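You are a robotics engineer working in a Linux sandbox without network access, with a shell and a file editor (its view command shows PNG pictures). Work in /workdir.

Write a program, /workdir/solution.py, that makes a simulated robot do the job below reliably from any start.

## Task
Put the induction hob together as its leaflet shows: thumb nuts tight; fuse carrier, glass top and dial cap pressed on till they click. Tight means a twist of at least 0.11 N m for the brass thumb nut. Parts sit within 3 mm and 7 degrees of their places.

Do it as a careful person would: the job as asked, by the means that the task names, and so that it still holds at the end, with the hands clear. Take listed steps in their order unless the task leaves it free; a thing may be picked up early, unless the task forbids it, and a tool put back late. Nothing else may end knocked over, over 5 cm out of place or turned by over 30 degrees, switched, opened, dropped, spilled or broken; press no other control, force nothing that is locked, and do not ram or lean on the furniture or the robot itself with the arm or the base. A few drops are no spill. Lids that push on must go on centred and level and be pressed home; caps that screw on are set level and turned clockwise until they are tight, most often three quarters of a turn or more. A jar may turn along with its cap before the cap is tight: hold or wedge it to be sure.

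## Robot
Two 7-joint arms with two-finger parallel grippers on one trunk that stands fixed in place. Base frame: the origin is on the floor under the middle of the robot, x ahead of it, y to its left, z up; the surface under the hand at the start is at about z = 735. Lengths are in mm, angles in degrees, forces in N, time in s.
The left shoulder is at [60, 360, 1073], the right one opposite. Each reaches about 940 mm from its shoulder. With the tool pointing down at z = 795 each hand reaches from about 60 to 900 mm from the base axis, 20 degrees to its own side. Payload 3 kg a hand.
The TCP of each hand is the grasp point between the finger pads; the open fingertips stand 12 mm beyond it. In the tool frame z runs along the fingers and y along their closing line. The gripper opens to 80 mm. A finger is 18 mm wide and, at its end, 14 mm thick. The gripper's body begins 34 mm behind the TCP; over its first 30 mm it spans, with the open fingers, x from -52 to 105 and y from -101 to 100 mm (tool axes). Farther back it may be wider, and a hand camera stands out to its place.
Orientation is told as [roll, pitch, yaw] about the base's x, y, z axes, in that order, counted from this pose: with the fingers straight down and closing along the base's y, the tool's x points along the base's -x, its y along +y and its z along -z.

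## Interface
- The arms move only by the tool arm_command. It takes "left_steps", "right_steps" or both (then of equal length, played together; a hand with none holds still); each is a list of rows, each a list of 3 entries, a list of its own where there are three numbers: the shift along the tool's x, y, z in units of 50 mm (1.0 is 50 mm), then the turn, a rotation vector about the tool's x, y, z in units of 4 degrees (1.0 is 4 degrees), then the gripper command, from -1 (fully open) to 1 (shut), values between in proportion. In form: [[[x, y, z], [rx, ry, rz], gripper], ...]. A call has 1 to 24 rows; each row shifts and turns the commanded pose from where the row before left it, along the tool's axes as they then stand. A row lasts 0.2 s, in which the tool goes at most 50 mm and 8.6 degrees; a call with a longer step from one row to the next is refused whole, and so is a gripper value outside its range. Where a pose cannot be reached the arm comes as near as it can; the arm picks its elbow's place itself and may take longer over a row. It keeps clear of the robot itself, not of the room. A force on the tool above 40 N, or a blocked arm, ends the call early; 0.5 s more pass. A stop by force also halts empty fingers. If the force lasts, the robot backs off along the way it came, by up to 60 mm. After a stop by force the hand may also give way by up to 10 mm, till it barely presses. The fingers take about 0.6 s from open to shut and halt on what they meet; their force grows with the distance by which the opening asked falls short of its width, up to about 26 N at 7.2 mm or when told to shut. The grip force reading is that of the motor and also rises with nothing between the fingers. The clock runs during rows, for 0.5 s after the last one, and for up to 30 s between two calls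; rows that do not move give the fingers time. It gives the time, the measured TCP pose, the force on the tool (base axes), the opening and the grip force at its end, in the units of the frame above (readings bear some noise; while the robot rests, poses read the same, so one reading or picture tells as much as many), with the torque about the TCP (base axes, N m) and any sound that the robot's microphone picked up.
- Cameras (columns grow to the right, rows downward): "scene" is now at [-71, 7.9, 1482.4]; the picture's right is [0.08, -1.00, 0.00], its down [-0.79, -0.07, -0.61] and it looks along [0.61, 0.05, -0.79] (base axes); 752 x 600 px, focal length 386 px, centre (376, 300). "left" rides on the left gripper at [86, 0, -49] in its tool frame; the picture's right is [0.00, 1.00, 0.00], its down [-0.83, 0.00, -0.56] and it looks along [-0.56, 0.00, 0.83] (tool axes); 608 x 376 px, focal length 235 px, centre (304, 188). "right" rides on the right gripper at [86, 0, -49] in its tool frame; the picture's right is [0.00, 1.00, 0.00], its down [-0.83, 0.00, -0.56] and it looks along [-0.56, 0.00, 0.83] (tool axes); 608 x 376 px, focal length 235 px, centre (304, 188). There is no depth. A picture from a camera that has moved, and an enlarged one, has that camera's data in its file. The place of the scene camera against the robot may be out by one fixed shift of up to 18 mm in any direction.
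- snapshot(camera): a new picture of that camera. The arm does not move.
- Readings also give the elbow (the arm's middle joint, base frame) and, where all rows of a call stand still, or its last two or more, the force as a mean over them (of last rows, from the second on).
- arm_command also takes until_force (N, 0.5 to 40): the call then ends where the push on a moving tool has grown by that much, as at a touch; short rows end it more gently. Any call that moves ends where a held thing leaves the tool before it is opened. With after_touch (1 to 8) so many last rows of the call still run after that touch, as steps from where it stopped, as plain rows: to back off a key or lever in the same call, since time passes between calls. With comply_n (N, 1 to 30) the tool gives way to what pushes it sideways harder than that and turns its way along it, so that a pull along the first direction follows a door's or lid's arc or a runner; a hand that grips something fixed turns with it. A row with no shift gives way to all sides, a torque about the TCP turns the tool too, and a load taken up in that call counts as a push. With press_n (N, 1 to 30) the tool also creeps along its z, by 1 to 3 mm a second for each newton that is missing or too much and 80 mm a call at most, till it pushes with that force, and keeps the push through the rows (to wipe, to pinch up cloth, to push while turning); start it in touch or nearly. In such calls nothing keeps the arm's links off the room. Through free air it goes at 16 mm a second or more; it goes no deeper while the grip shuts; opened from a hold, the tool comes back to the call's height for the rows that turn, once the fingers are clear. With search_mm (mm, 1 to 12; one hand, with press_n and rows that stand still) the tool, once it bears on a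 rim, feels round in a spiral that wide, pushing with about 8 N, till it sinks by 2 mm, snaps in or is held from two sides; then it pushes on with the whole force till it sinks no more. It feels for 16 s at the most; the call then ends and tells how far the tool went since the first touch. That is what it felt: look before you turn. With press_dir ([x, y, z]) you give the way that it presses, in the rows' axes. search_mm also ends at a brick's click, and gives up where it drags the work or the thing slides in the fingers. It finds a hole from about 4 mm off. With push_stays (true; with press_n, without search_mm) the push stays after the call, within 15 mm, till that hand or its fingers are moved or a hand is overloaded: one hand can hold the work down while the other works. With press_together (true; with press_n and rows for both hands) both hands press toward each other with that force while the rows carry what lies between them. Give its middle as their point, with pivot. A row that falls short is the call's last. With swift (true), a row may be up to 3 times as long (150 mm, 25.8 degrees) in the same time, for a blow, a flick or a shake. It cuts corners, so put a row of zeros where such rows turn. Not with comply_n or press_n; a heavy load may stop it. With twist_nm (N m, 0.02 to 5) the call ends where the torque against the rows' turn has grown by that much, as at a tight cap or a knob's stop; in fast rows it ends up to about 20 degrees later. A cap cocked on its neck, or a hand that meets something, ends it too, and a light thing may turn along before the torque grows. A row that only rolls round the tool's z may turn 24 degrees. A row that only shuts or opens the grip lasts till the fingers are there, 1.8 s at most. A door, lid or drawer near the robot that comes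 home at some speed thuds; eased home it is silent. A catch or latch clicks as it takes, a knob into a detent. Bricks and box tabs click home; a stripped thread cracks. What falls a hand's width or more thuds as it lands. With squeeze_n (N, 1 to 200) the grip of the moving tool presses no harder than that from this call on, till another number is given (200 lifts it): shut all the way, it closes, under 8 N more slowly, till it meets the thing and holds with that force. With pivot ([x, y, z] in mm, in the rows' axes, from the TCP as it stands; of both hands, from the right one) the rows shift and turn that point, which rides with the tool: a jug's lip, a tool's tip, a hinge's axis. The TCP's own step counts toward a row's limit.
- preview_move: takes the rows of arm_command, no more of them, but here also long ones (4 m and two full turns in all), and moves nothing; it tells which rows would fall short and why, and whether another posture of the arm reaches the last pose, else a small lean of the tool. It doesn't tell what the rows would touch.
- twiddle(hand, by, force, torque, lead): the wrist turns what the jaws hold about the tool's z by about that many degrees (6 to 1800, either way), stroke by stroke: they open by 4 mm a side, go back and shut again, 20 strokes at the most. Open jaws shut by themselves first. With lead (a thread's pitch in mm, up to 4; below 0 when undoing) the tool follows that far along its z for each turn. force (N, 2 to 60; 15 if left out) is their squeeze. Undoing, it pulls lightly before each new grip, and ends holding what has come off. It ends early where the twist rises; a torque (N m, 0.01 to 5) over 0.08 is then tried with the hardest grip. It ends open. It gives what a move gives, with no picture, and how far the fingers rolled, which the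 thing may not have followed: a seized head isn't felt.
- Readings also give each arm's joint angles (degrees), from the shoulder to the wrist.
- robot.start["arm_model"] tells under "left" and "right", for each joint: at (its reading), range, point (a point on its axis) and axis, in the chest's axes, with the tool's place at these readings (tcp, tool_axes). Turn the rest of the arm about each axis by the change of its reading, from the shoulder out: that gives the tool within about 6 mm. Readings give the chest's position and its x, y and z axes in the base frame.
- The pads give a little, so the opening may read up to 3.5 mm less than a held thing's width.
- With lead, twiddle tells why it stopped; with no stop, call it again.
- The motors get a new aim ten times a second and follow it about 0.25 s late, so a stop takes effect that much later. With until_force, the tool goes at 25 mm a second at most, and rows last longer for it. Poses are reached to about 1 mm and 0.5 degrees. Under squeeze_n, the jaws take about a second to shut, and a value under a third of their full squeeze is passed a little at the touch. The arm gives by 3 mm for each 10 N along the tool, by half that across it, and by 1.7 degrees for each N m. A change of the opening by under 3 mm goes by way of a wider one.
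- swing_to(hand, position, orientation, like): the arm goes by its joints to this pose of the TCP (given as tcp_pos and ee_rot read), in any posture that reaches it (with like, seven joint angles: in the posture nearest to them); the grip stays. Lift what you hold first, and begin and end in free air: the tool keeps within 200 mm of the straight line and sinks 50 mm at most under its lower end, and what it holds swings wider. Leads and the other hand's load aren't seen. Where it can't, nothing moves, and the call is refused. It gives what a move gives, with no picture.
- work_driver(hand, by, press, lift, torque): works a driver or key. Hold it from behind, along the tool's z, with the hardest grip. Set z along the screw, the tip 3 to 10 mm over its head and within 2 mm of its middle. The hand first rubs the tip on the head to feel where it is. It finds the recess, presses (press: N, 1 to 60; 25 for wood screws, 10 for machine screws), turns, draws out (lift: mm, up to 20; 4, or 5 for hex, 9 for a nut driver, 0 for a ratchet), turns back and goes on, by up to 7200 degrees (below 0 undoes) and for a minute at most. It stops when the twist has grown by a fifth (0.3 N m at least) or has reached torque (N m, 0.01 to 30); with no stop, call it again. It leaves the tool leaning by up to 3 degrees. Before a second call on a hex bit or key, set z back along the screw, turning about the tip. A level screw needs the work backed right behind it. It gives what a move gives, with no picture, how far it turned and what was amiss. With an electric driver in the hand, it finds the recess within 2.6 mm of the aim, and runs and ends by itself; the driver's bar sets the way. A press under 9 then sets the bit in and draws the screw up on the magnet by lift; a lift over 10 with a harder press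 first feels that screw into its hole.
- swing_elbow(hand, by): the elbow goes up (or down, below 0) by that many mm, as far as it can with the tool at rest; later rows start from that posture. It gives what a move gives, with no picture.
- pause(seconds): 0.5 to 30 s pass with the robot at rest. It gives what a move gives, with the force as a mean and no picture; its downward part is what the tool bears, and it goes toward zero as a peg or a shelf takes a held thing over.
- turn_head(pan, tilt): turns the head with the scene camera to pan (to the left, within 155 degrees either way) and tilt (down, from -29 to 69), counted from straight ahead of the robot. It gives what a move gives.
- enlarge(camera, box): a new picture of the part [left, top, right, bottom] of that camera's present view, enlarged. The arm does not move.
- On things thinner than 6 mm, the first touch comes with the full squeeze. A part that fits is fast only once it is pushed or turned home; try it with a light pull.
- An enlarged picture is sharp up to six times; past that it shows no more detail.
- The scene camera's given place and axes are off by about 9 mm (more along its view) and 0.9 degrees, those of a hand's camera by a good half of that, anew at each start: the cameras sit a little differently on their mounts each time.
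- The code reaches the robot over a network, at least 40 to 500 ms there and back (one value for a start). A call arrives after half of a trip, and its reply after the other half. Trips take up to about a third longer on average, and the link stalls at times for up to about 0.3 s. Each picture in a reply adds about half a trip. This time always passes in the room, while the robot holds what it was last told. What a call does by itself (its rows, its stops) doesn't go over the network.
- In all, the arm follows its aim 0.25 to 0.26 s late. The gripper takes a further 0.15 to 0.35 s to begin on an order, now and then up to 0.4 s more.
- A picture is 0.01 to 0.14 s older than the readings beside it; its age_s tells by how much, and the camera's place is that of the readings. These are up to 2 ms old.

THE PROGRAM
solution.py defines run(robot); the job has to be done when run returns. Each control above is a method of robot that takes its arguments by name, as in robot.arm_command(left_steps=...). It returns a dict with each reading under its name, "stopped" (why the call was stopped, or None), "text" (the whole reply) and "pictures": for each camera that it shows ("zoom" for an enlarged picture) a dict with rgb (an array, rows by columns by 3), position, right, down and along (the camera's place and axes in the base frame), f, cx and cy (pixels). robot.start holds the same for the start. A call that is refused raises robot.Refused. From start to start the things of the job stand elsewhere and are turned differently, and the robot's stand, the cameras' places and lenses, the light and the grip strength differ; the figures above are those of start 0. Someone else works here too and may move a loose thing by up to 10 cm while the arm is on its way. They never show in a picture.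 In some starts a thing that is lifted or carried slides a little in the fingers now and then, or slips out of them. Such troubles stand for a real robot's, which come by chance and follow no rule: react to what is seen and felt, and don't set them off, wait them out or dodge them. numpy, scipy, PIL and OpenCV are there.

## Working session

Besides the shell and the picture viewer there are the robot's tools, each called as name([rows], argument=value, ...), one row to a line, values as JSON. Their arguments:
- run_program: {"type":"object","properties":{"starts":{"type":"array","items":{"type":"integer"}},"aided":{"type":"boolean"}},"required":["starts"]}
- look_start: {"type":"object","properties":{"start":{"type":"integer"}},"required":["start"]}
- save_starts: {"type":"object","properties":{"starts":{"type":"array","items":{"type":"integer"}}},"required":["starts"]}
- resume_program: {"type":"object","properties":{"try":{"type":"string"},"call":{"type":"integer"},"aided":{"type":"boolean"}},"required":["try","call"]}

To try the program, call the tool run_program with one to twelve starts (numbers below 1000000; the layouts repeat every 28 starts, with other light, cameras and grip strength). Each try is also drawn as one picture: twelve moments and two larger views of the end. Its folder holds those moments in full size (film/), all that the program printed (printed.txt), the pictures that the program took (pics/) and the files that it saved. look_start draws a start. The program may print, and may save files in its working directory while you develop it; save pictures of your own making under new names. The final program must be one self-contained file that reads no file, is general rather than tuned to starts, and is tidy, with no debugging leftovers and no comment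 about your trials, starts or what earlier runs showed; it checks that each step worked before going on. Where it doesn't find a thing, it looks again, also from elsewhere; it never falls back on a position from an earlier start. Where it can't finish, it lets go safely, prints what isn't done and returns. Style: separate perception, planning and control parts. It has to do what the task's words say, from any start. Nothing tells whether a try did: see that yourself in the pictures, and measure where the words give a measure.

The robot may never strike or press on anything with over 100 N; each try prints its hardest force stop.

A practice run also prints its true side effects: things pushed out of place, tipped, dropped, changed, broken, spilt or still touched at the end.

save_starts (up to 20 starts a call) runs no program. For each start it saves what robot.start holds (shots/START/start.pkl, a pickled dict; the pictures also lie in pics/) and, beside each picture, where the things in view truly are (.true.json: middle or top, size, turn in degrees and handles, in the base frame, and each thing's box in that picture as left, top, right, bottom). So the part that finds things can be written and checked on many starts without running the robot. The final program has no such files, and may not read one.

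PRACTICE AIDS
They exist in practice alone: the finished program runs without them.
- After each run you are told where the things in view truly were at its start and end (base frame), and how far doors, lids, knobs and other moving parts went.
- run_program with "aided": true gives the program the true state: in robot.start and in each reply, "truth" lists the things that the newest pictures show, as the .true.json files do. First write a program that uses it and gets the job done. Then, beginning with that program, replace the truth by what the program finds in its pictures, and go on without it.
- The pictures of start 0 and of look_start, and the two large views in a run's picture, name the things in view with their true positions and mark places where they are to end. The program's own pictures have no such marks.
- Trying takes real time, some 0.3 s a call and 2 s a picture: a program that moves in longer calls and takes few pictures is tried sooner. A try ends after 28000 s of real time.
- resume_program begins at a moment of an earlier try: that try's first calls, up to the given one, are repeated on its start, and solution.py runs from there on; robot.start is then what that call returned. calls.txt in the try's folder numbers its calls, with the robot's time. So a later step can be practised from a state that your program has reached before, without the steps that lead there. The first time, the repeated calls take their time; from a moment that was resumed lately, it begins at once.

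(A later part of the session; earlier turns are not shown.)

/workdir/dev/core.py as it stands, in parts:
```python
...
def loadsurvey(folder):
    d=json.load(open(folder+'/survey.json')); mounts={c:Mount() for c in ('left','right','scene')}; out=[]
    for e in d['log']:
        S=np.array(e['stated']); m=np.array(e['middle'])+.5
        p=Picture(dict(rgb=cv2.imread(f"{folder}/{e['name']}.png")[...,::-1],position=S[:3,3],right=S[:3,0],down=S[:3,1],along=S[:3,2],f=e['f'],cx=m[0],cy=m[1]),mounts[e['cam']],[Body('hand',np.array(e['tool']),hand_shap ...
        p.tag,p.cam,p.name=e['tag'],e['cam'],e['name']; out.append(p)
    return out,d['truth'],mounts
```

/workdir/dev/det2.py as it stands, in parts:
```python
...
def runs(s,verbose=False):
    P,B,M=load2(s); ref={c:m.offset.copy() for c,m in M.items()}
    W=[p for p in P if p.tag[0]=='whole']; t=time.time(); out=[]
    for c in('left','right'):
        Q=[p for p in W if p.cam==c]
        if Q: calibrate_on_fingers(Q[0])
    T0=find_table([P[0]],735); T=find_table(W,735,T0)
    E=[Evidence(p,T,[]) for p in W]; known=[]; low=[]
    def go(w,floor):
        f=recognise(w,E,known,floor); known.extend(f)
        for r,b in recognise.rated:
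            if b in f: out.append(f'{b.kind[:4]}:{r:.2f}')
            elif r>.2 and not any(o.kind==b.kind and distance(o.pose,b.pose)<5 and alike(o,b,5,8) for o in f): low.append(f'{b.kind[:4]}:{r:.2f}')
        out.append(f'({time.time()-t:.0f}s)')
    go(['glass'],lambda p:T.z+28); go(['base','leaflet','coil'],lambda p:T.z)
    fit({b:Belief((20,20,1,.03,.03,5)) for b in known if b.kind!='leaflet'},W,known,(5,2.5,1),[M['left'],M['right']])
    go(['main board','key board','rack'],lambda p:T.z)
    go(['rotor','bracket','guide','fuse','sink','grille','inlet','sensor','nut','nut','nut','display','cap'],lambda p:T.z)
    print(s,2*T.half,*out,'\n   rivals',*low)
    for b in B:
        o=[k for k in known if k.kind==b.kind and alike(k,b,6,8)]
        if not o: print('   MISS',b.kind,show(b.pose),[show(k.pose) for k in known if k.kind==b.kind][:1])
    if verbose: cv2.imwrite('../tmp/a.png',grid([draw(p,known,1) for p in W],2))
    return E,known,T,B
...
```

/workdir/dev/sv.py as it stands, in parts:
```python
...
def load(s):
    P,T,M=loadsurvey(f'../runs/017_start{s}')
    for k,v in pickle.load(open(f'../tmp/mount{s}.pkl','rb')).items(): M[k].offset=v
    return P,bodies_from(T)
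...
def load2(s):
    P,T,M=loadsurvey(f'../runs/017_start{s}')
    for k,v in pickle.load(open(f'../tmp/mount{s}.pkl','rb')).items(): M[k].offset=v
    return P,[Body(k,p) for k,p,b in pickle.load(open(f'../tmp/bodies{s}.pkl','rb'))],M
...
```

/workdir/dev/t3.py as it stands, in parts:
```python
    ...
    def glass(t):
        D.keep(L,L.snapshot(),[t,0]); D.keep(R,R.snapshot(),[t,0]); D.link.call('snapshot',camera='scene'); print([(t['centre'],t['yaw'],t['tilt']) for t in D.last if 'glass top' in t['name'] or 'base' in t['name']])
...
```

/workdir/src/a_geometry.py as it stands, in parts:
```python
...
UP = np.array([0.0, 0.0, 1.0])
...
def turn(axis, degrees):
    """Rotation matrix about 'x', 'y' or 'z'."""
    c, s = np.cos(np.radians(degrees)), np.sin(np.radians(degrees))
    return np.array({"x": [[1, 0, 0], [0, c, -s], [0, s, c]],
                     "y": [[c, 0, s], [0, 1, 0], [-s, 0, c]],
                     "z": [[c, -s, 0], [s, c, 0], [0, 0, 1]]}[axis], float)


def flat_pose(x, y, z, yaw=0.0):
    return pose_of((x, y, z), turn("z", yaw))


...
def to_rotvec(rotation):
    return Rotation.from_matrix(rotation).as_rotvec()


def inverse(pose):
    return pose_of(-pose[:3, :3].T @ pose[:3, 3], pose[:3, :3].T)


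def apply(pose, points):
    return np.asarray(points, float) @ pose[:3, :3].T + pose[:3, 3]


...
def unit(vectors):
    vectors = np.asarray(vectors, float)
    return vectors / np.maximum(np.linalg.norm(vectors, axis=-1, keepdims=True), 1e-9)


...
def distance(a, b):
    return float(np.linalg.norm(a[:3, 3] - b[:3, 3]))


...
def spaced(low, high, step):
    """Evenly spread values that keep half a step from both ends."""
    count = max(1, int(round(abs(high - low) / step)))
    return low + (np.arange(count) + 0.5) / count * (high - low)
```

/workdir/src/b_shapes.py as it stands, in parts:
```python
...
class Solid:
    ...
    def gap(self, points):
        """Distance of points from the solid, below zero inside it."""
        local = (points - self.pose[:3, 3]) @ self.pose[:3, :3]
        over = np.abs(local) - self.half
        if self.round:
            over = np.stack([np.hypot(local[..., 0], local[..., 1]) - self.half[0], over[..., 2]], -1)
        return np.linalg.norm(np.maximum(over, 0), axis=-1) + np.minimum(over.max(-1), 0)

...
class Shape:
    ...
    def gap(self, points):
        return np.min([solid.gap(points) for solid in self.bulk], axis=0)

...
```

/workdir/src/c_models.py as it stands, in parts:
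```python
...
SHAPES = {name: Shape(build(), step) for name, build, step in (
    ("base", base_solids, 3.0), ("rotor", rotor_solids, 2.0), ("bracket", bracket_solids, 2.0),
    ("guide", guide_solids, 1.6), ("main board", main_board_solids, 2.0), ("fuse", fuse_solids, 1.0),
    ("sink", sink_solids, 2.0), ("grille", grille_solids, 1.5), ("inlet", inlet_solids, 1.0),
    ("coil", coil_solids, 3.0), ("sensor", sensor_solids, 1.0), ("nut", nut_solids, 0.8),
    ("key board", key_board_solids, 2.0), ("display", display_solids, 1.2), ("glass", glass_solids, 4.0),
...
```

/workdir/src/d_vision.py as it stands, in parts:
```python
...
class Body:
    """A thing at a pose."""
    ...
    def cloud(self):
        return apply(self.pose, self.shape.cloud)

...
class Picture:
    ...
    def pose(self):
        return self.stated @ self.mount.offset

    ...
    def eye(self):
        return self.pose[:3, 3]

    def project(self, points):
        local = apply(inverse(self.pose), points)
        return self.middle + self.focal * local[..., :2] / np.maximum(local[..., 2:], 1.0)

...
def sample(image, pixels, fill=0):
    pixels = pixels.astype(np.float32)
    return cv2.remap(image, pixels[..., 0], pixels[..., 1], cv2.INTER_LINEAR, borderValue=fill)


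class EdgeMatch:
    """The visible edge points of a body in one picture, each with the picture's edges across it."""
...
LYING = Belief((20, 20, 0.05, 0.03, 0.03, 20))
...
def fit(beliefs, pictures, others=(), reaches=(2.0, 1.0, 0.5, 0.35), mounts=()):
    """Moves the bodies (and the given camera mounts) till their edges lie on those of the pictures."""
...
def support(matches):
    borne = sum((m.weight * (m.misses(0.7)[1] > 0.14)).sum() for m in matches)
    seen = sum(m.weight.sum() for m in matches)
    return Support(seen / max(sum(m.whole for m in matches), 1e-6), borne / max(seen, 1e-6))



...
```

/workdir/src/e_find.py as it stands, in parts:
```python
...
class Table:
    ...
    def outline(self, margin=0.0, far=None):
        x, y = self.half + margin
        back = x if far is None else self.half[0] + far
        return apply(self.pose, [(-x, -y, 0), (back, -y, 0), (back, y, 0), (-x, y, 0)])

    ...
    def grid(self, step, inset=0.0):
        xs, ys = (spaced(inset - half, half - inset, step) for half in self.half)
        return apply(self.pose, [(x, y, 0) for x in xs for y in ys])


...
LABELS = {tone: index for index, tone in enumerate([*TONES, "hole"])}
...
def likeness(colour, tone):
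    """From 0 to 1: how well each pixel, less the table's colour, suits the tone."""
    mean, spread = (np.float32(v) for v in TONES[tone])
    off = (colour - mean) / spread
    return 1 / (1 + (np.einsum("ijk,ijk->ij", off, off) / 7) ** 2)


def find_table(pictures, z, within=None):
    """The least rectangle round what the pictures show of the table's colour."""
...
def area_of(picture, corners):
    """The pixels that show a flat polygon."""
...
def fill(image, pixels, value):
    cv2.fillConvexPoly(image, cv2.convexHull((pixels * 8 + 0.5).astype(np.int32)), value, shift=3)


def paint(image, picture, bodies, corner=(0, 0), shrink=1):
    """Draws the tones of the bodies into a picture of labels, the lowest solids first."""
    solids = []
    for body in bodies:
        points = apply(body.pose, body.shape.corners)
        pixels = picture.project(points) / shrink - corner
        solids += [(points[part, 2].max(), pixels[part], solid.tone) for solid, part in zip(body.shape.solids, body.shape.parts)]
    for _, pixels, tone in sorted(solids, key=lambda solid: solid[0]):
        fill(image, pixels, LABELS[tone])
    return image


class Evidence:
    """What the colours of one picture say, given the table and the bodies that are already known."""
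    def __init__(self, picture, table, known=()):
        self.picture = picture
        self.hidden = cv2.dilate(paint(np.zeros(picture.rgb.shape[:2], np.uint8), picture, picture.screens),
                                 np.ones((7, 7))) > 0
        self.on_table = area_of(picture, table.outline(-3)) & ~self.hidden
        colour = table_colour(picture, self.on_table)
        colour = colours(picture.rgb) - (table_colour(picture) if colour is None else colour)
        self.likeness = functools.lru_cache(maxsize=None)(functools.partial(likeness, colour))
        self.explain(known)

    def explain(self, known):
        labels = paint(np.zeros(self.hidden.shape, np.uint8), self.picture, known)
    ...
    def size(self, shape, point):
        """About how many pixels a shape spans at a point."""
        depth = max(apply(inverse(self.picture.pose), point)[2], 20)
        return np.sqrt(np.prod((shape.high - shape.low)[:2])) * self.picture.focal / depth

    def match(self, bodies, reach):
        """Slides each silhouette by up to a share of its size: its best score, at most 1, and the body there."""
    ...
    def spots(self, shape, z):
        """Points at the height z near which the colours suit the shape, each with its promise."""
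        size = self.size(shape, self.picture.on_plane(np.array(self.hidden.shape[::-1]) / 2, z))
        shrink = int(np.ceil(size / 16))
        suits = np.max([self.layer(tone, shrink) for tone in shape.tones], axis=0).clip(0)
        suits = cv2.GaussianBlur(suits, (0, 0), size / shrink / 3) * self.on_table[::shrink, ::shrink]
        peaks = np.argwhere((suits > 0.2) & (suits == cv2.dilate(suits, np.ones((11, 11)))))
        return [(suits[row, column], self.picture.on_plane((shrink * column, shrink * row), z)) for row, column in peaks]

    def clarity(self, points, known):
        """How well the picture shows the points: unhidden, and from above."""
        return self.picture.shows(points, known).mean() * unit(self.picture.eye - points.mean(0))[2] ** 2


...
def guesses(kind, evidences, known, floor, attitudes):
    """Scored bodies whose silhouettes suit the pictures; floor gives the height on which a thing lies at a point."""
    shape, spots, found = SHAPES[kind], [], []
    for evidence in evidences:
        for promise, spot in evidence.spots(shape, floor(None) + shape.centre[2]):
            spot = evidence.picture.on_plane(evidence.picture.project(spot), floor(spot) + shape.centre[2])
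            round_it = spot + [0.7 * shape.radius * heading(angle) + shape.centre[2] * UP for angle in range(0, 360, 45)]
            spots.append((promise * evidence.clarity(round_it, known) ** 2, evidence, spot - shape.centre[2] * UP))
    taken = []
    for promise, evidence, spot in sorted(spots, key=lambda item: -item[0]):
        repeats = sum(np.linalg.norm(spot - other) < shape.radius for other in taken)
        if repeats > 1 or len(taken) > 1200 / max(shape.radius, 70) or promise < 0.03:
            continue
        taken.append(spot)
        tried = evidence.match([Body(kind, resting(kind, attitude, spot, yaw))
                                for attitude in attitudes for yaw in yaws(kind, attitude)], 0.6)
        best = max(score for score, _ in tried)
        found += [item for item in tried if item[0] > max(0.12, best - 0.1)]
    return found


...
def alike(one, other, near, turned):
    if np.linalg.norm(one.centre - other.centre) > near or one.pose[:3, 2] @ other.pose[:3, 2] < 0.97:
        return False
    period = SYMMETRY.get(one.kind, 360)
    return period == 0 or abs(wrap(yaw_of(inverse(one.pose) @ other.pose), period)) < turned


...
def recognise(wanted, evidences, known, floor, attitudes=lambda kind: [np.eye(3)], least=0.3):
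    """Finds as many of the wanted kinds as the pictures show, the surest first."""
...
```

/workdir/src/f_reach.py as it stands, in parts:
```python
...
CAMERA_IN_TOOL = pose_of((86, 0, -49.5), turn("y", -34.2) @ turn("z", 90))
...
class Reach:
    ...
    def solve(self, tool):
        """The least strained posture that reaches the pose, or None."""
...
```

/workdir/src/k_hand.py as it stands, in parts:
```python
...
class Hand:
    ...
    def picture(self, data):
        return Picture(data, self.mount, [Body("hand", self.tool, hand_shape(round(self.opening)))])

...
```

View /workdir/tmp/a.png

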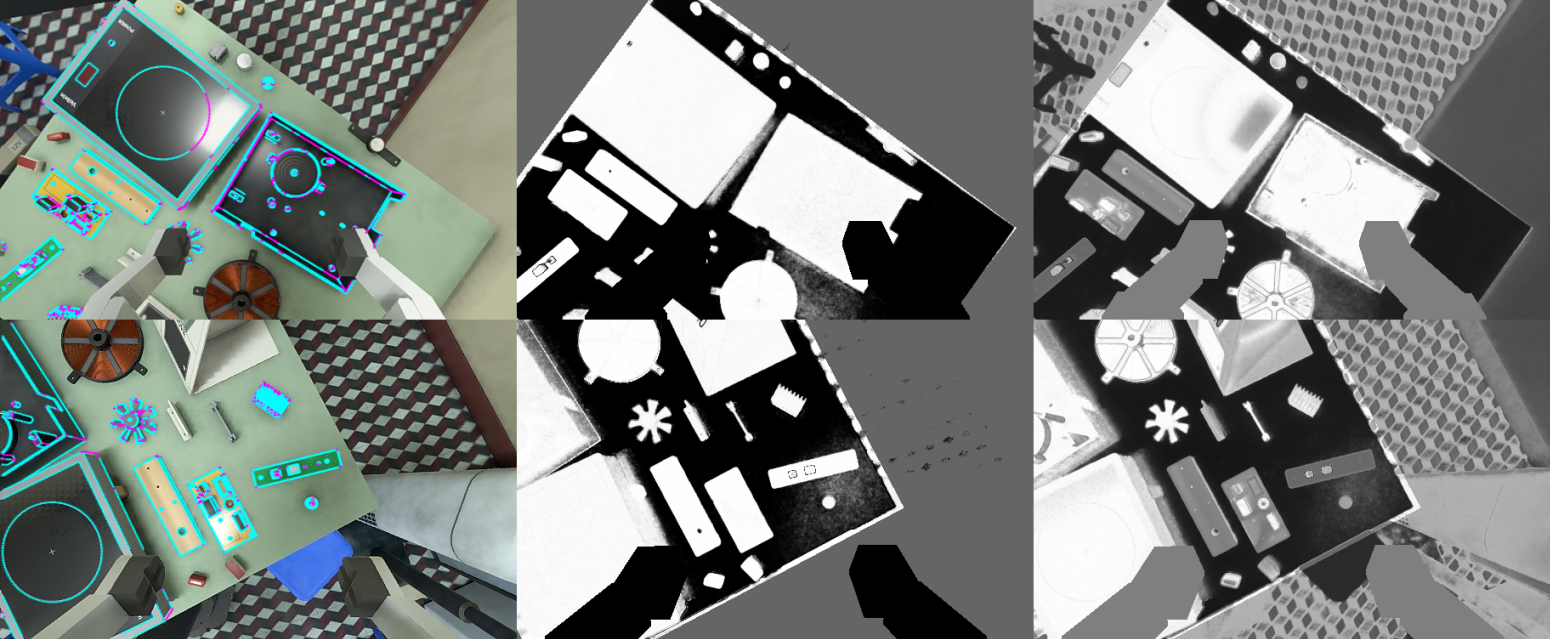

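```bash
cd /workdir; python3 - <<'E'
s=open('src/e_find.py').read()
s=s.replace('''        self.explain(known)

    def explain''','''        plain = cv2.morphologyEx(np.uint8((self.likeness("table") > 0.6) & self.on_table), cv2.MORPH_OPEN, np.ones((5, 5)))
        border = self.on_table & ~area_of(picture, table.outline(-25))
        if plain.any():
            fill(plain, np.argwhere(plain)[:, ::-1], 1)
        self.on_table &= ~border | (plain > 0)
        self.explain(known)

    def explain''')
s=s.replace('''        suits = cv2.GaussianBlur(suits, (0, 0), size / shrink / 3) * self.on_table[::shrink, ::shrink]
        peaks = np.argwhere((suits > 0.2) & (suits == cv2.dilate(suits, np.ones((11, 11)))))
''','''        suits = cv2.GaussianBlur(suits, (0, 0), size / shrink / 3) - 0.6 * cv2.GaussianBlur(suits, (0, 0), size / shrink)
        suits *= cv2.dilate(np.uint8(self.on_table), np.ones((9, 9)))[::shrink, ::shrink]
        peaks = np.argwhere((suits > 0.1) & (suits == cv2.dilate(suits, np.ones((11, 11)))))
''')
s=s.replace("or promise < 0.03:","or promise < 0.015:")
s+='''

def find_leaflet(evidences, table):
    """Places the leaflet so that all views see print on it, and some view sees past its rim."""
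    sheet, foot = (solid.pose for solid in SHAPES["leaflet"].solids)

    def probes(out):
        rim = [apply(sheet, [(x, 0, -149 - out) for x in spaced(-210, 210, 50)])]
        for side in (210 + out, -210 - out):
            rim += [apply(sheet, [(side, 0, z) for z in (-130, -90, -40, 30)]), apply(foot, [(side, y, 0) for y in (-60, 0, 60)])]
        return np.vstack(rim) * (1, 1, 1) if out < 0 else np.maximum(np.vstack(rim), (-1e3, -1e3, 0))

    def solidity(points):
        value = np.full(points.shape[:-1], 2.0, np.float32)
        for evidence in evidences:
            layer = np.where(evidence.hidden, 2, evidence.layer("print"))
            value = np.minimum(value, sample(layer, evidence.picture.project(points), 2))
        return np.where(value > 1, 0, value)

    spots, angles = table.grid(24, 80), np.arange(0, 360, 7.5)
    for margin in (22, 10, 5):
        scores = [solidity(spots[:, None] + probes(-margin) @ turn("z", yaw).T).mean(1)
                  - 0.5 * solidity(spots[:, None] + probes(margin) @ turn("z", yaw).T).mean(1) for yaw in angles]
        row, column = np.unravel_index(np.argmax(scores), np.shape(scores))
        spot, yaw, steps = spots[column], angles[row], np.linspace(-1.2, 1.2, 9) * margin
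        spots, angles = spot + [(x, y, 0) for x in steps for y in steps], yaw + steps / 3
    return Body("leaflet", flat_pose(*spot, yaw)), np.max(scores)
'''
open('src/e_find.py','w').write(s)
s=open('dev/det2.py').read()
s=s.replace("go(['base','leaflet','coil'],lambda p:T.z)","go(['base'],lambda p:T.z)")
s=s.replace("    go(['main board',","    [e.explain(known) for e in E]; L,sc=find_leaflet(E,T); p0=L.pose; r=fit({L:LYING},W,known,(6,3,1.5)); known.append(L); out.append(f'leaf {sc:.2f} {r[L].borne:.2f} {distance(p0,L.pose):.0f}')\n    go(['coil','main board',")
open('dev/det2.py','w').write(s)
E
cd dev; export OMP_NUM_THREADS=1 OPENBLAS_NUM_THREADS=1; (python3 det2.py 0 1 2 3 4 5 > ../tmp/o1 2>&1 & python3 det2.py 6 7 8 9 10 11 > ../tmp/o2 2>&1; wait); cat ../tmp/o1 ../tmp/o2 | cut -c1-270
```

```text
0 [888.95 756.79] glas:0.40 (7s) base:0.47 (12s) leaf 0.95 0.76 2 rack:0.62 main:0.46 key :0.46 (19s) roto:0.35 guid:0.64 cap:0.62 fuse:0.53 nut:0.83 nut:0.79 nut:0.37 gril:0.48 brac:0.66 sink:0.63 (26s) 
   rivals glas:0.32 base:0.27 rack:0.62 rack:0.28 rack:0.28 main:0.25 coil:0.24 inle:0.23 inle:0.20 inle:0.23 inle:0.22 cap:0.24 cap:0.26 cap:0.36 fuse:0.40 fuse:0.27 nut:0.24 sens:0.22 sens:0.35 sens:0.32 sens:0.28 sens:0.29
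   MISS inlet [238.57 103.51 735.4   -0.    -0.    27.42] []
   MISS coil [ 850.11  188.56  735.01   -0.03    0.01 -134.45] []
   MISS key board [ 671.01 -189.39  735.24    0.     -0.    -44.84] [array([ 672.1 , -195.51,  734.99,    0.  ,    0.  ,  -44.48])]
   MISS display [724.53  55.19 735.35   0.    -0.   132.98] []
   MISS sensor [376.  -16.  735.4   0.    0.  147. ] []
   MISS nut [ 496.66  241.92  735.4    -0.     -0.   -133.  ] [array([430.5 , 322.05, 735.  ,   0.  ,  -0.  ,  -0.67])]
1 [892.79 774.78] glas:0.32 (2s) base:0.48 (5s) leaf 1.16 0.74 2 rack:0.60 main:0.52 key :0.69 (11s) roto:0.44 guid:0.55 cap:0.67 fuse:0.55 nut:0.81 nut:0.81 nut:0.69 sens:0.75 brac:0.61 sink:0.64 (17s) 
   rivals glas:0.22 base:0.22 rack:0.57 main:0.26 key :0.46 inle:0.21 inle:0.20 inle:0.22 inle:0.30 inle:0.24 guid:0.45 cap:0.38 cap:0.32 cap:0.34 cap:0.57 fuse:0.23 nut:0.23 nut:0.29 sens:0.29 sens:0.32 sens:0.37 sens:0.25 gril:0.29 disp:0.35 disp:0.46 disp:0.46
   MISS inlet [358.87 146.78 735.39  -0.     0.   167.12] []
   MISS grille [ 527.13 -466.05  735.36   -0.      0.    166.  ] []
   MISS coil [ 835.11 -226.85  734.94   -0.02    0.    179.96] []
   MISS display [ 507.98 -188.54  739.3    -0.      0.   -178.7 ] []
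2 [887.23 761.61] glas:0.39 (2s) base:0.59 (4s) leaf 1.14 0.66 1 rack:0.85 main:0.56 key :0.77 (10s) roto:0.46 inle:0.35 guid:0.64 cap:0.47 fuse:0.57 nut:0.62 nut:0.67 nut:0.31 sens:0.76 gril:0.59 brac:0.54 sink:0.80 disp:0.45 (18s) 
   rivals base:0.31 rack:0.81 main:0.26 coil:0.21 inle:0.33 inle:0.48 inle:0.49 inle:0.24 guid:0.38 guid:0.27 guid:0.26 cap:0.42 cap:0.62 cap:0.36 fuse:0.39 fuse:0.30 fuse:0.37 fuse:0.21 nut:0.25 nut:0.26 sens:0.30 sens:0.20 sens:0.49 disp:0.35 disp:0.34
   MISS inlet [ 548.41 -140.39  735.41   -0.      0.    -98.67] [array([ 551.31, -133.97,  735.  ,   -0.  ,    0.  ,   68.42])]
   MISS coil [ 830.   -528.62  735.06   -0.02   -0.01 -178.46] []
   MISS display [ 340.06 -594.95  735.41    0.     -0.     19.29] [array([ 621.07, -637.94,  735.  ,    0.  ,   -0.  ,  103.89])]
   MISS nut [ 644.58 -232.    735.4    -0.     -0.     80.  ] [array([ 486.44, -115.47,  735.  ,   -0.  ,   -0.  ,    3.64])]
3 [885.74 767.29] (4s) base:0.46 (8s) leaf 1.06 0.51 2 key :0.83 (14s) inle:0.42 guid:0.34 cap:0.36 fuse:0.70 nut:0.37 sens:0.33 brac:0.57 (21s) 
   rivals glas:0.22 base:0.20 base:0.21 cap:0.36 cap:0.26 fuse:0.20 fuse:0.21 nut:0.20 nut:0.25 sens:0.33 sens:0.35 gril:0.22 gril:0.21 sink:0.23 sink:0.20
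   MISS rotor [ 658.98 -240.42  735.4    -0.      0.   -175.3 ] []
   MISS main board [ 449.38 -277.29  735.46    0.01    0.01  179.13] []
   MISS grille [ 594.3  -336.81  735.51    0.     -0.     96.61] []
   MISS coil [ 834.42 -228.51  735.42   -0.     -0.   -179.93] []
   MISS sensor [ 336.04 -229.31  735.47   -0.      0.    -89.  ] [array([ 333.13, -222.09,  735.  ,    0.  ,    0.  ,    2.94])]
   MISS display [ 337.25 -303.34  735.49    0.     -0.01   33.73] []
   MISS nut [658.84 139.87 735.39  -0.    -0.    82.  ] [array([327.23,  95.71, 735.  ,   0.  ,   0.  ,  -4.54])]
   MISS glass [501.48 -20.27 764.27   0.04  -0.02 179.93] []
   MISS rotor [ 705.22 -264.03  735.36   -0.     -0.   -175.32] []
4 [888.99 774.11] (2s) base:0.55 (6s) leaf 1.15 0.77 1 rack:0.45 main:0.57 key :0.76 (12s) roto:0.48 guid:0.66 cap:0.31 fuse:0.40 nut:0.38 brac:0.63 sink:0.51 (19s) 
   rivals glas:0.21 glas:0.27 base:0.32 rack:0.44 main:0.31 coil:0.21 guid:0.30 fuse:0.38 nut:0.34 sens:0.30 sens:0.47 sens:0.20 gril:0.22 gril:0.21 disp:0.21
   MISS base [ 723.49  305.04  734.83   -0.01   -0.06 -134.01] [array([ 722.58,  299.39,  730.78,   -0.  ,    0.02, -134.4 ])]
   MISS main board [ 651.24 -172.94  735.53    0.01    0.02 -129.22] [array([ 648.05, -178.03,  734.99,    0.  ,   -0.  , -129.51])]
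   MISS sink [ 676.94  -15.34  739.29    0.     -0.   -135.56] [array([673.38, -19.14, 735.  ,   0.  ,   0.  ,  42.54])]
   MISS inlet [ 310.71   96.13  735.4    -0.     -0.   -116.62] []
   MISS grille [ 813.71 -156.31  735.38   -0.      0.   -157.31] []
   MISS coil [ 891.85  145.45  734.92   -0.03   -0.01 -135.05] []
   MISS sensor [ 593.16  -99.81  736.46    0.      0.   -135.  ] []
   MISS display [ 872.27 -288.65  735.36    0.      0.    -42.83] []
   MISS fuse [ 554.6  -221.37  735.46    0.      0.    147.91] [array([ 872.77, -296.58,  735.  ,   -0.  ,    0.  ,   44.58])]
   MISS nut [561.35 192.66 735.39  -0.     0.   -93.  ] [array([488.97, 270.01, 735.  ,   0.  ,  -0.  ,  -1.28])]
   MISS glass [ 492.03   32.5   764.14    0.01    0.   -136.61] []
   MISS nut [ 436.   -91.   735.4    0.     0.  -111. ] [array([488.97, 270.01, 735.  ,   0.  ,  -0.  ,  -1.28])]
5 [888.57 776.86] (2s) base:0.51 (6s) leaf 0.87 0.67 4 rack:0.58 main:0.45 key :0.39 (12s) roto:0.36 guid:0.37 cap:0.71 fuse:0.37 nut:0.81 sens:0.41 sink:0.57 (19s) 
   rivals glas:0.22 glas:0.28 base:0.29 rack:0.57 main:0.22 inle:0.22 cap:0.44 cap:0.25 fuse:0.29 fuse:0.26 sens:0.27 sens:0.25 gril:0.26 gril:0.22 disp:0.26
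   MISS base [ 741.88  313.82  735.04   -0.03   -0.03 -135.14] [array([ 741.56,  311.21,  728.93,    0.03,    0.03, -135.32])]
   MISS bracket [ 651.29  428.31  735.06   -0.     -0.01 -135.82] []
   MISS guide [ 917.8  -190.6   735.44   -0.     -0.    -54.52] [array([ 910.74, -187.  ,  734.99,    0.  ,    0.  ,  -54.31])]
   MISS sink [ 745.06 -339.65  735.41    0.     -0.      0.87] [array([ 745.61, -334.83,  735.  ,   -0.  ,    0.  ,   10.78])]
   MISS inlet [331.   116.25 735.39  -0.     0.   -29.18] []
   MISS grille [ 861.74 -113.58  735.34    0.     -0.     57.9 ] []
   MISS coil [ 893.27  146.01  734.88   -0.02   -0.   -134.99] []
   MISS sensor [ 594.4   -99.63  736.42    0.      0.   -135.  ] [array([652.76, 423.83, 734.99,  -0.  ,   0.  ,  -9.14])]
   MISS display [747.48 -84.01 735.41   0.    -0.    85.29] []
   MISS fuse [ 798.2  -246.26  735.49   -0.     -0.    -15.04] [array([751.92, -85.67, 735.01,  -0.  ,  -0.  , 177.24])]
   MISS nut [378.  -29.  735.4   0.    0.   77. ] [array([491.19, 251.62, 735.02,  -0.  ,   0.  ,   1.76])]
   MISS glass [ 510.73   57.7   764.02    0.      0.03 -135.06] []
   MISS nut [536.12 221.38 735.4    0.     0.   -35.  ] [array([491.19, 251.62, 735.02,  -0.  ,   0.  ,   1.76])]
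6 [870.57 755.67] glas:0.40 (7s) base:0.44 (11s) leaf 1.09 0.66 0 main:0.40 rack:0.58 key :0.42 (21s) gril:0.37 brac:0.61 sens:0.35 nut:0.85 nut:0.62 cap:0.70 guid:0.41 inle:0.45 sink:0.57 (30s) 
   rivals glas:0.31 base:0.27 rack:0.57 roto:0.25 sens:0.25 sens:0.25 sens:0.28 sens:0.20 cap:0.40 cap:0.21 cap:0.48 cap:0.28 inle:0.32 inle:0.37 inle:0.30 inle:0.49 disp:0.27 disp:0.36 fuse:0.28 fuse:0.28 fuse:0.31
   MISS rotor [ 725.95   82.14  735.78    0.01   -0.   -136.44] []
   MISS guide [ 866.54 -129.4   735.43   -0.     -0.   -127.53] [array([ 859.14, -123.01,  735.  ,   -0.  ,    0.  , -128.05])]
   MISS main board [666.63 -82.32 735.71   0.02   0.    44.18] [array([657.  , -74.38, 734.98,   0.  ,  -0.  ,  44.01])]
   MISS sink [ 690.97 -271.57  735.4     0.      0.    123.31] [array([ 681.2 , -268.54,  735.  ,   -0.  ,   -0.  ,  123.4 ])]
   MISS grille [ 769.22  -18.03  735.36    0.      0.   -146.3 ] [array([759.48, -10.34, 735.01,   0.  ,  -0.  ,  33.92])]
   MISS coil [ 865.7   186.1   735.3    -0.01    0.01 -131.18] []
   MISS key board [ 754.86 -225.35  735.42   -0.     -0.   -138.86] [array([ 744.95, -219.59,  734.98,    0.  ,   -0.  , -139.07])]
   MISS display [819.82 -95.84 735.37  -0.     0.   -91.89] []
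   MISS fuse [ 623.21 -204.13  735.5     0.      0.    165.05] []
   MISS nut [ 622.    132.22  735.4    -0.     -0.   -122.  ] [array([422.47, 280.36, 734.99,   0.  ,  -0.  ,  -1.82])]
7 [891.29 779.52] glas:0.42 (3s) base:0.37 (5s) leaf 1.14 0.81 1 main:0.52 rack:0.77 key :0.69 (12s) roto:0.46 brac:0.53 sens:0.65 nut:0.84 nut:0.65 cap:0.65 guid:0.68 sink:0.69 fuse:0.70 (19s) 
   rivals glas:0.32 base:0.23 main:0.27 rack:0.74 sens:0.21 sens:0.37 nut:0.28 nut:0.31 cap:0.43 cap:0.42 cap:0.33 inle:0.43 inle:0.43 inle:0.51 inle:0.46 inle:0.38 disp:0.36 disp:0.46 disp:0.41 fuse:0.25 fuse:0.24 fuse:0.34
   MISS inlet [361.25 226.27 735.39  -0.    -0.   -49.36] []
   MISS grille [779.84 -79.97 735.45  -0.    -0.   -42.56] []
   MISS coil [ 862.83  192.45  735.19   -0.01   -0.01 -133.51] []
   MISS display [ 521.88 -182.86  735.44   -0.     -0.    150.87] []
   MISS nut [482.03 265.92 735.4    0.    -0.    39.  ] [array([438.51, 315.83, 734.99,  -0.  ,  -0.  ,   2.17])]
8 [891.32 775.53] (3s) base:0.56 (8s) leaf 1.03 0.77 4 main:0.46 key :0.61 (14s) roto:0.35 brac:0.55 nut:0.47 cap:0.38 guid:0.55 sink:0.48 fuse:0.33 (26s) 
   rivals glas:0.21 glas:0.27 base:0.32 main:0.27 coil:0.20 rack:0.23 rack:0.23 key :0.45 gril:0.24 sens:0.23 sens:0.34 sens:0.43 sens:0.26 nut:0.44 cap:0.30 guid:0.26 guid:0.22 disp:0.32 disp:0.26 disp:0.23 disp:0.22
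   MISS base [ 771.02  422.77  734.15   -0.03   -0.03 -132.48] [array([ 769.97,  425.72,  728.99,   -0.02,    0.02, -132.35])]
   MISS sink [ 712.34   90.57  739.82   -0.     -0.   -134.91] [array([704.28,  97.51, 735.  ,   0.  ,  -0.  ,  44.43])]
   MISS inlet [363.94 216.16 735.35  -0.     0.    -5.47] []
   MISS grille [864.14 -49.52 735.49   0.    -0.   -74.19] []
   MISS coil [ 932.94  255.77  735.25   -0.02   -0.   -134.09] []
   MISS display [ 668.63   48.28  739.42   -0.     -0.   -135.33] []
   MISS fuse [583.26 -62.5  735.41   0.    -0.   133.13] [array([570.33, -66.62, 735.  ,  -0.  ,  -0.  , 132.38])]
   MISS nut [366.  118.  735.4   0.    0.  167. ] [array([535.38, 419.62, 735.  ,  -0.  ,  -0.  ,   3.44])]
   MISS glass [ 539.94  150.69  763.8     0.01    0.05 -135.92] []
   MISS nut [592.91 317.94 735.4   -0.    -0.     5.  ] [array([535.38, 419.62, 735.  ,  -0.  ,  -0.  ,   3.44])]
   MISS sensor [ 500.99  -13.    735.4     0.      0.   -179.  ] []
9 [889.49 755.4 ] glas:0.42 (2s) base:0.55 (4s) leaf 1.12 0.83 1 main:0.56 rack:0.70 key :0.82 (8s) roto:0.54 gril:0.37 brac:0.59 sens:0.83 nut:0.80 nut:0.72 nut:0.34 cap:0.61 guid:0.79 inle:0.39 disp:0.51 sink:0.54 fuse:0.69 (15s) 
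   rivals glas:0.27 base:0.30 main:0.25 rack:0.67 sens:0.28 sens:0.34 sens:0.42 sens:0.33 nut:0.43 nut:0.33 cap:0.30 cap:0.26 cap:0.31 guid:0.57 inle:0.30 inle:0.24 inle:0.21 inle:0.21 disp:0.51
   MISS inlet [ 279.7  -269.48  735.4    -0.      0.    108.82] [array([ 278.23, -268.92,  734.99,    0.  ,    0.  ,   95.12])]
   MISS coil [ 841.49 -273.13  734.77   -0.01   -0.01  175.77] []
   MISS display [ 312.  -137.   735.4    0.     0.   -13. ] [array([ 633.65, -354.02,  735.01,    0.  ,    0.  ,   70.74])]
   MISS nut [323.   44.  735.4   0.    0.  179. ] [array([639.11, 110.54, 734.99,  -0.  ,   0.  ,  -2.14])]
10 [892.44 762.66] glas:0.39 (3s) base:0.43 (6s) leaf 1.07 0.68 2 main:0.47 rack:0.70 key :0.65 (12s) roto:0.37 gril:0.35 brac:0.60 sens:0.63 nut:0.82 nut:0.76 nut:0.80 cap:0.73 guid:0.71 sink:0.67 fuse:0.46 (19s) 
   rivals glas:0.29 base:0.24 main:0.24 coil:0.25 rack:0.70 sens:0.37 sens:0.32 sens:0.46 nut:0.32 nut:0.22 cap:0.33 cap:0.33 cap:0.55 guid:0.53 inle:0.21 inle:0.21 inle:0.20 disp:0.50 disp:0.56 fuse:0.25 fuse:0.24 fuse:0.28 fuse:0.22
   MISS coil [ 911.53  295.01  735.54   -0.01    0.01 -138.3 ] []
   MISS display [ 633.28   82.28  739.4    -0.      0.   -133.45] []
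   MISS inlet [393.  106.  735.4   0.    0.  160. ] []
11 [889.21 761.35] (3s) base:0.56 (6s) leaf 0.93 0.74 3 main:0.60 rack:0.67 key :0.66 (12s) roto:0.47 brac:0.67 sens:0.52 nut:0.87 nut:0.80 nut:0.85 guid:0.78 sink:0.74 fuse:0.43 (19s) 
   rivals glas:0.26 base:0.30 coil:0.23 rack:0.64 gril:0.25 gril:0.20 sens:0.37 sens:0.37 sens:0.46 sens:0.23 cap:0.49 guid:0.51 inle:0.58 inle:0.59 disp:0.31 disp:0.32 disp:0.20 disp:0.25 fuse:0.36 fuse:0.22 fuse:0.23
   MISS inlet [ 307.55  117.29  735.42   -0.      0.   -132.66] []
   MISS grille [ 838.31 -183.86  735.37   -0.     -0.     25.28] []
   MISS coil [ 924.6   177.27  734.78   -0.01   -0.01 -135.64] []
   MISS display [ 683.44 -298.27  735.42   -0.     -0.    115.85] []
   MISS fuse [ 546.21 -152.95  735.47    0.     -0.   -150.24] [array([ 682.24, -299.84,  735.  ,    0.  ,   -0.  ,   28.26])]
```

```bash
cd /workdir/dev; cat > det4.py <<'E'
from sv import *
import collections
R=collections.defaultdict(list); ims=[]
pal=np.array([(120,160,120),(30,30,30),(60,40,40),(130,120,120),(180,180,180),(255,255,255),(200,200,220),(40,160,200),(0,220,240),(20,80,180),(30,30,200),(30,160,30),(100,170,220),(255,0,255)],np.uint8)
for s in (1,7,10,11,9):
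    P,B,M=load2(s); W=[p for p in P if p.tag[0]=='whole']; T=find_table(W,735,find_table([P[0]],735)); E=[Evidence(p,T) for p in W]
    for b in B:
        e=max(E,key=lambda e:e.clarity(b.cloud[::20],B)); 
        if e.clarity(b.cloud[::20],B)<.3: continue
        sc=e.match([b],0)[0][0]; m=support([EdgeMatch(b,e.picture,B,1.)]).borne; R[b.kind].append((round(sc,2),round(float(m),2)))
        if s in(7,11) and b.kind in('coil','glass','inlet','grille','display','rotor','fuse'):
            lab=paint(np.zeros(e.hidden.shape,np.uint8),e.picture,[b]); g=np.zeros(lab.shape,np.float32)+.5
            for t in b.shape.tones: g=np.where(lab==LABELS[t],e.layer(t)/2+.5,g)
            u=e.picture.project(b.centre); r=e.size(b.shape,b.centre)*1.; k=75/r; A=np.array([[k,0,75-k*u[0]],[0,k,75-k*u[1]]])
            ims.append(np.vstack([cv2.warpAffine(x,A,(150,150),flags=0) for x in (e.picture.rgb[...,::-1].copy(),pal[lab],cv2.cvtColor((g*255).astype('uint8'),8))]))
for k,v in R.items(): print(k,v[:5])
cv2.imwrite('../tmp/a.png',grid(ims,7))
E
python3 det4.py
```

```text
base [(0.6, 0.75), (0.51, 0.76), (0.57, 0.77), (0.63, 0.8), (0.6, 0.81)]
rotor [(0.66, 0.56), (0.45, 0.66), (0.56, 0.48), (0.66, 0.61), (0.67, 0.68)]
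bracket [(0.59, 0.86), (0.53, 0.79), (0.5, 0.84), (0.58, 0.87), (0.55, 0.89)]
guide [(0.7, 0.89), (0.74, 0.62), (0.83, 0.85), (0.91, 0.9), (0.86, 0.96)]
main board [(0.36, 0.83), (0.35, 0.93), (0.45, 0.82), (0.56, 0.88), (0.41, 0.89)]
sink [(0.76, 0.72), (0.75, 0.87), (0.86, 0.69), (0.84, 0.89), (0.39, 0.82)]
inlet [(0.51, 0.71), (0.4, 0.6), (0.45, 0.68), (0.47, 0.61)]
grille [(0.66, 0.61), (0.47, 0.63), (0.7, 0.59), (0.68, 0.78), (0.31, 0.53)]
coil [(0.03, 0.83), (0.05, 0.84), (0.1, 0.84), (0.09, 0.82), (0.07, 0.85)]
sensor [(0.93, 0.63), (0.58, 0.95), (0.95, 1.0), (0.76, 0.71), (0.87, 0.9)]
key board [(0.62, 0.89), (0.66, 0.93), (0.72, 0.94), (0.77, 0.94), (0.76, 0.96)]
display [(-0.59, 0.67), (-0.17, 0.76), (-0.53, 0.8), (-0.08, 0.89)]
fuse [(0.56, 0.82), (0.59, 0.94), (0.59, 0.86), (0.66, 0.81), (0.49, 0.86)]
nut [(0.84, 0.89), (0.22, 0.89), (0.81, 0.95), (0.89, 0.94), (0.36, 0.8)]
glass [(0.13, 0.91), (0.1, 0.81), (0.08, 0.96)]
cap [(0.38, 0.93)]
```

View /workdir/tmp/a.png

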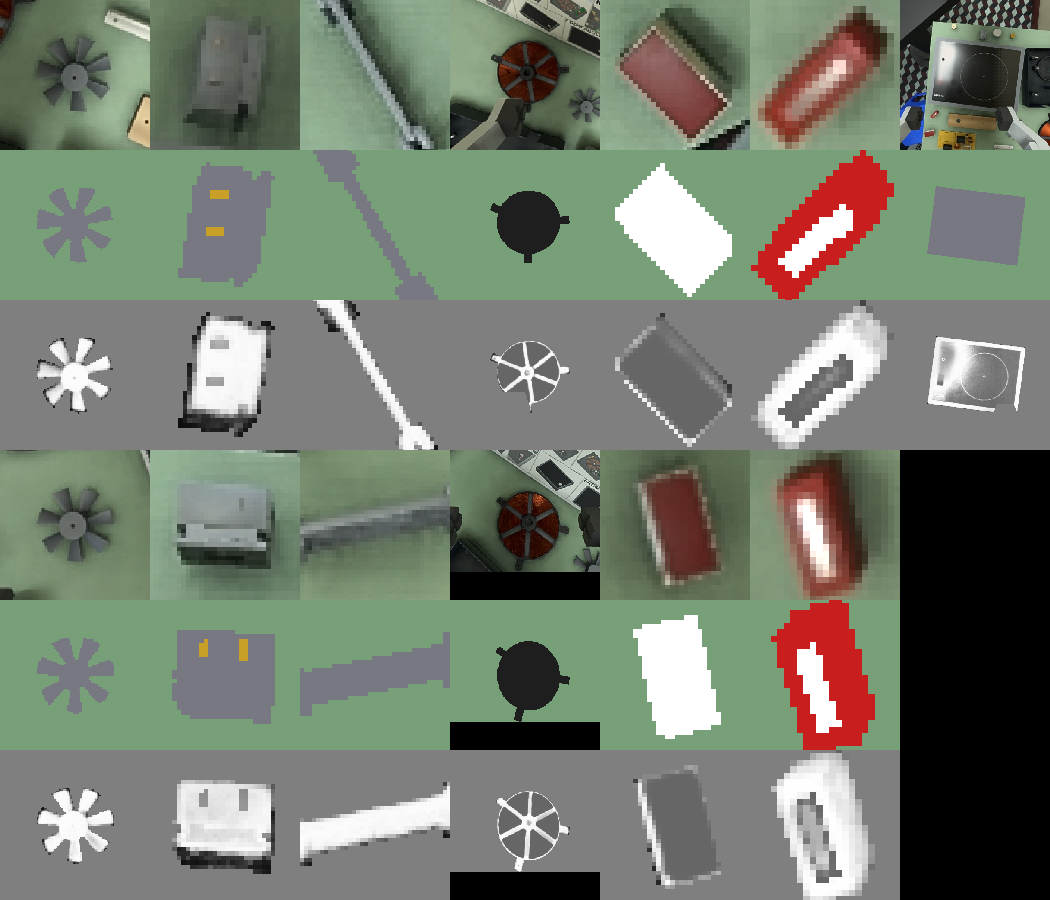

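```bash
cd /workdir; python3 - <<'E'
s=open('src/e_find.py').read()
s=s.replace('''        solids += [(points[part, 2].max(), pixels[part], solid.tone) for solid, part in zip(body.shape.solids, body.shape.parts)]
    for _, pixels, tone in sorted(solids, key=lambda solid: solid[0]):
        fill(image, pixels, LABELS[tone])
''','''        for solid, part in zip(body.shape.solids, body.shape.parts):
            top = solid.pose[:3, 3] + np.sign(body.pose[2, 2]) * (solid.half[2] + 0.1 * solid.flat) * UP
            solids.append((body.pose[2, 3] + top[2] * body.pose[2, 2] if abs(body.pose[2, 2]) > 0.7
                           else points[part, 2].max(), pixels[part], solid.tone))
    for _, pixels, tone in sorted(solids, key=lambda solid: solid[0]):
        fill(image, pixels - 0.5 * unit(pixels - pixels.mean(0)), LABELS[tone])
''')
open('src/e_find.py','w').write(s)
s=open('dev/det2.py').read()
a=s.index("    print(s,2*T.half"); b=s.index("    if verbose")
s=s[:a]+'''    miss=[b.kind[:4]+('*' if any(k.kind==b.kind and distance(k.pose,b.pose)<25 for k in known) else '') for b,(_,_,q) in zip(B,pickle.load(open(f'../tmp/bodies{s}.pkl','rb'))) if q>.45 and not any(k.kind==b.kind and alike(k,b,6,8) for k in known)]
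    print(s,*[o for o in out if o[0] not in '(l'],out[-1],'| rivals',*sorted(low,key=lambda x:-float(x[-4:]))[:4],'| MISS',*miss)
'''+s[b:]
s=s.replace("f'{b.kind[:4]}:{r:.2f}')\n            elif","f'{b.kind[:2]}{r*100:.0f}')\n            elif")
s=s.replace("'cap'],lambda p:T.z)","'cap'],lambda p:T.z+(3 if p is not None and any(k.kind=='rack' and k.shape.gap(apply(inverse(k.pose),p))<14 for k in known) else 0))")
open('dev/det2.py','w').write(s)
E
cd dev; cat > par.sh <<'E'
#!/bin/sh
export OMP_NUM_THREADS=1 OPENBLAS_NUM_THREADS=1; (python3 $1 0 1 2 3 4 5 > ../tmp/o1 2>&1 & python3 $1 6 7 8 9 10 11 > ../tmp/o2 2>&1; wait); cat ../tmp/o1 ../tmp/o2 | cut -c1-270
E
sh par.sh det2.py
```

```text
0 gl68 ba48 ke49 ra63 ma49 co63 ro37 gr51 br71 si62 fu54 di66 ca67 nu84 nu80 nu37 gu65 (16s) | rivals rack:0.62 coil:0.55 coil:0.55 glas:0.54 | MISS inle key * nut
1 gl56 ba49 ke70 ra61 ma57 co57 ro47 gr30 br66 si66 fu57 in53 se77 di48 ca73 nu79 nu82 nu67 gu56 (15s) | rivals rack:0.58 cap:0.58 coil:0.50 coil:0.50 | MISS
2 gl72 ba59 ke80 ra86 ma62 co63 ro49 gr63 br59 si80 fu60 in44 se77 di71 ca51 nu64 nu73 gu66 (16s) | rivals rack:0.82 cap:0.68 coil:0.55 coil:0.55 | MISS inle* nut
3 gl35 ba48 ke82 ma42 co52 ro42 gr32 br50 fu72 se57 di74 nu32 gu59 (19s) | rivals coil:0.46 coil:0.46 sens:0.46 coil:0.45 | MISS base* brac* guid* inle coil* sens* key * disp* fuse* nut nut* glas*
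4 gl46 ba56 ke81 ra55 ma64 co65 ro51 gr46 br67 si55 fu69 in50 di76 ca75 nu81 nu33 gu67 (14s) | rivals coil:0.56 rack:0.55 coil:0.55 coil:0.55 | MISS sens
5 gl57 ba52 ke51 ra69 ma44 co57 ro50 br65 si59 fu30 di60 ca77 nu43 gu34 (16s) | rivals rack:0.68 cap:0.57 coil:0.50 coil:0.50 | MISS guid* sink* inle gril sens nut
6 gl70 ba44 ra54 co62 ke42 ma42 se38 di51 si58 in48 br67 ca74 fu39 gr41 nu85 nu63 gu47 (16s) | rivals coil:0.55 glas:0.54 rack:0.54 coil:0.54 | MISS roto guid* main* sink* gril* key * disp*
7 gl68 ba37 ra79 co59 ke72 ma56 se70 di64 ro51 si72 in44 br56 ca71 fu74 nu85 nu66 gu68 (15s) | rivals rack:0.75 inle:0.55 coil:0.53 coil:0.52 | MISS gril nut
8 gl45 ba56 ra32 co63 ke40 ma45 ro39 si41 br60 ca58 fu36 gr30 nu54 gu61 (18s) | rivals cap:0.59 coil:0.56 coil:0.53 coil:0.53 | MISS sink* inle key * disp nut
9 gl74 ba56 ra71 co63 ke87 ma64 se88 di30 ro57 si56 in42 br61 ca66 fu68 nu83 nu74 nu34 gu81 (16s) | rivals rack:0.69 glas:0.59 guid:0.57 coil:0.54 | MISS inle* gril
10 gl66 ba44 ra71 co66 ke68 ma52 se64 di41 ro40 si68 br64 ca78 fu48 gr37 nu82 nu80 nu76 gu71 (16s) | rivals rack:0.70 cap:0.60 coil:0.55 coil:0.55 | MISS
11 gl48 ba58 ra82 co58 ke67 ma52 se52 di72 ro50 si68 in48 br69 ca64 fu54 gr31 nu82 nu88 nu87 gu70 (16s) | rivals rack:0.78 cap:0.58 inle:0.55 sens:0.53 | MISS gril* key *
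```

```bash
cd /workdir
cd dev; python3 - <<'E'
from sv import *
for s in range(12):
    P,T,M=loadsurvey(f'../runs/017_start{s}')
    for cam in('left','right'):
        Q=[p for p in P if p.cam==cam and p.tag[0] in('whole','under')]
        if len(Q)<5: continue
        d=np.array([p.stated[:3,3]-(p.screens[0].pose@CAMERA_IN_TOOL)[:3,3] for p in Q]); r=np.array([np.degrees(to_rotvec(p.stated[:3,:3]@(p.screens[0].pose@CAMERA_IN_TOOL)[:3,:3].T)) for p in Q])
        A=np.vstack([np.c_[p.screens[0].pose[:3,:3],np.eye(3)] for p in Q]); x=np.linalg.solve(A.T@A+.05*np.diag([1,1,1,0,0,0]),A.T@d.ravel())
        print(s,cam[0],'mean',d.mean(0),'sd',d.std(0),'rot',r.mean(0),r.std(0),'tool part',x[:3],'res',(A@x-d.ravel()).std().round(2))
E
```

```text
0 l mean [ 0.71 -0.11 -0.08] sd [0.44 0.2  0.22] rot [-0.    0.01  0.01] [0.03 0.04 0.04] tool part [-0.2  -0.11  0.91] res 0.21
2 r mean [-0.13 -0.16  0.73] sd [0.36 0.19 0.26] rot [-0.07 -0.08  0.02] [0.03 0.03 0.04] tool part [-0.28  0.07  0.91] res 0.2
4 l mean [-0.04 -0.85 -0.02] sd [0.43 0.28 0.19] rot [-0.01  0.1   0.  ] [0.02 0.05 0.03] tool part [-0.12  0.04  0.97] res 0.2
5 l mean [ 0.74  0.32 -0.03] sd [0.29 0.32 0.19] rot [-0.05  0.03 -0.12] [0.04 0.05 0.21] tool part [-0.29 -0.37  0.53] res 0.18
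6 l mean [ 0.77  0.1  -0.35] sd [0.35 0.11 0.2 ] rot [-0.02 -0.05 -0.05] [0.03 0.04 0.03] tool part [-0.23 -0.04  0.85] res 0.14
7 l mean [-0.82  0.2  -1.43] sd [0.62 0.31 0.27] rot [-0.09 -0.05  0.02] [0.02 0.02 0.03] tool part [-1.05 -0.09  1.87] res 0.25
8 l mean [0.21 0.85 0.23] sd [0.31 0.19 0.28] rot [ 0.04  0.06 -0.03] [0.03 0.05 0.02] tool part [-0.09 -0.05  0.66] res 0.2
9 r mean [ 0.02 -0.24  0.28] sd [0.24 0.2  0.25] rot [0.08 0.01 0.13] [0.03 0.03 0.03] tool part [-0.29 -0.07  0.87] res 0.17
10 l mean [ 0.73 -0.03 -0.32] sd [0.41 0.33 0.3 ] rot [ 0.05 -0.06 -0.03] [0.03 0.05 0.03] tool part [-0.26  0.18  0.96] res 0.26
```

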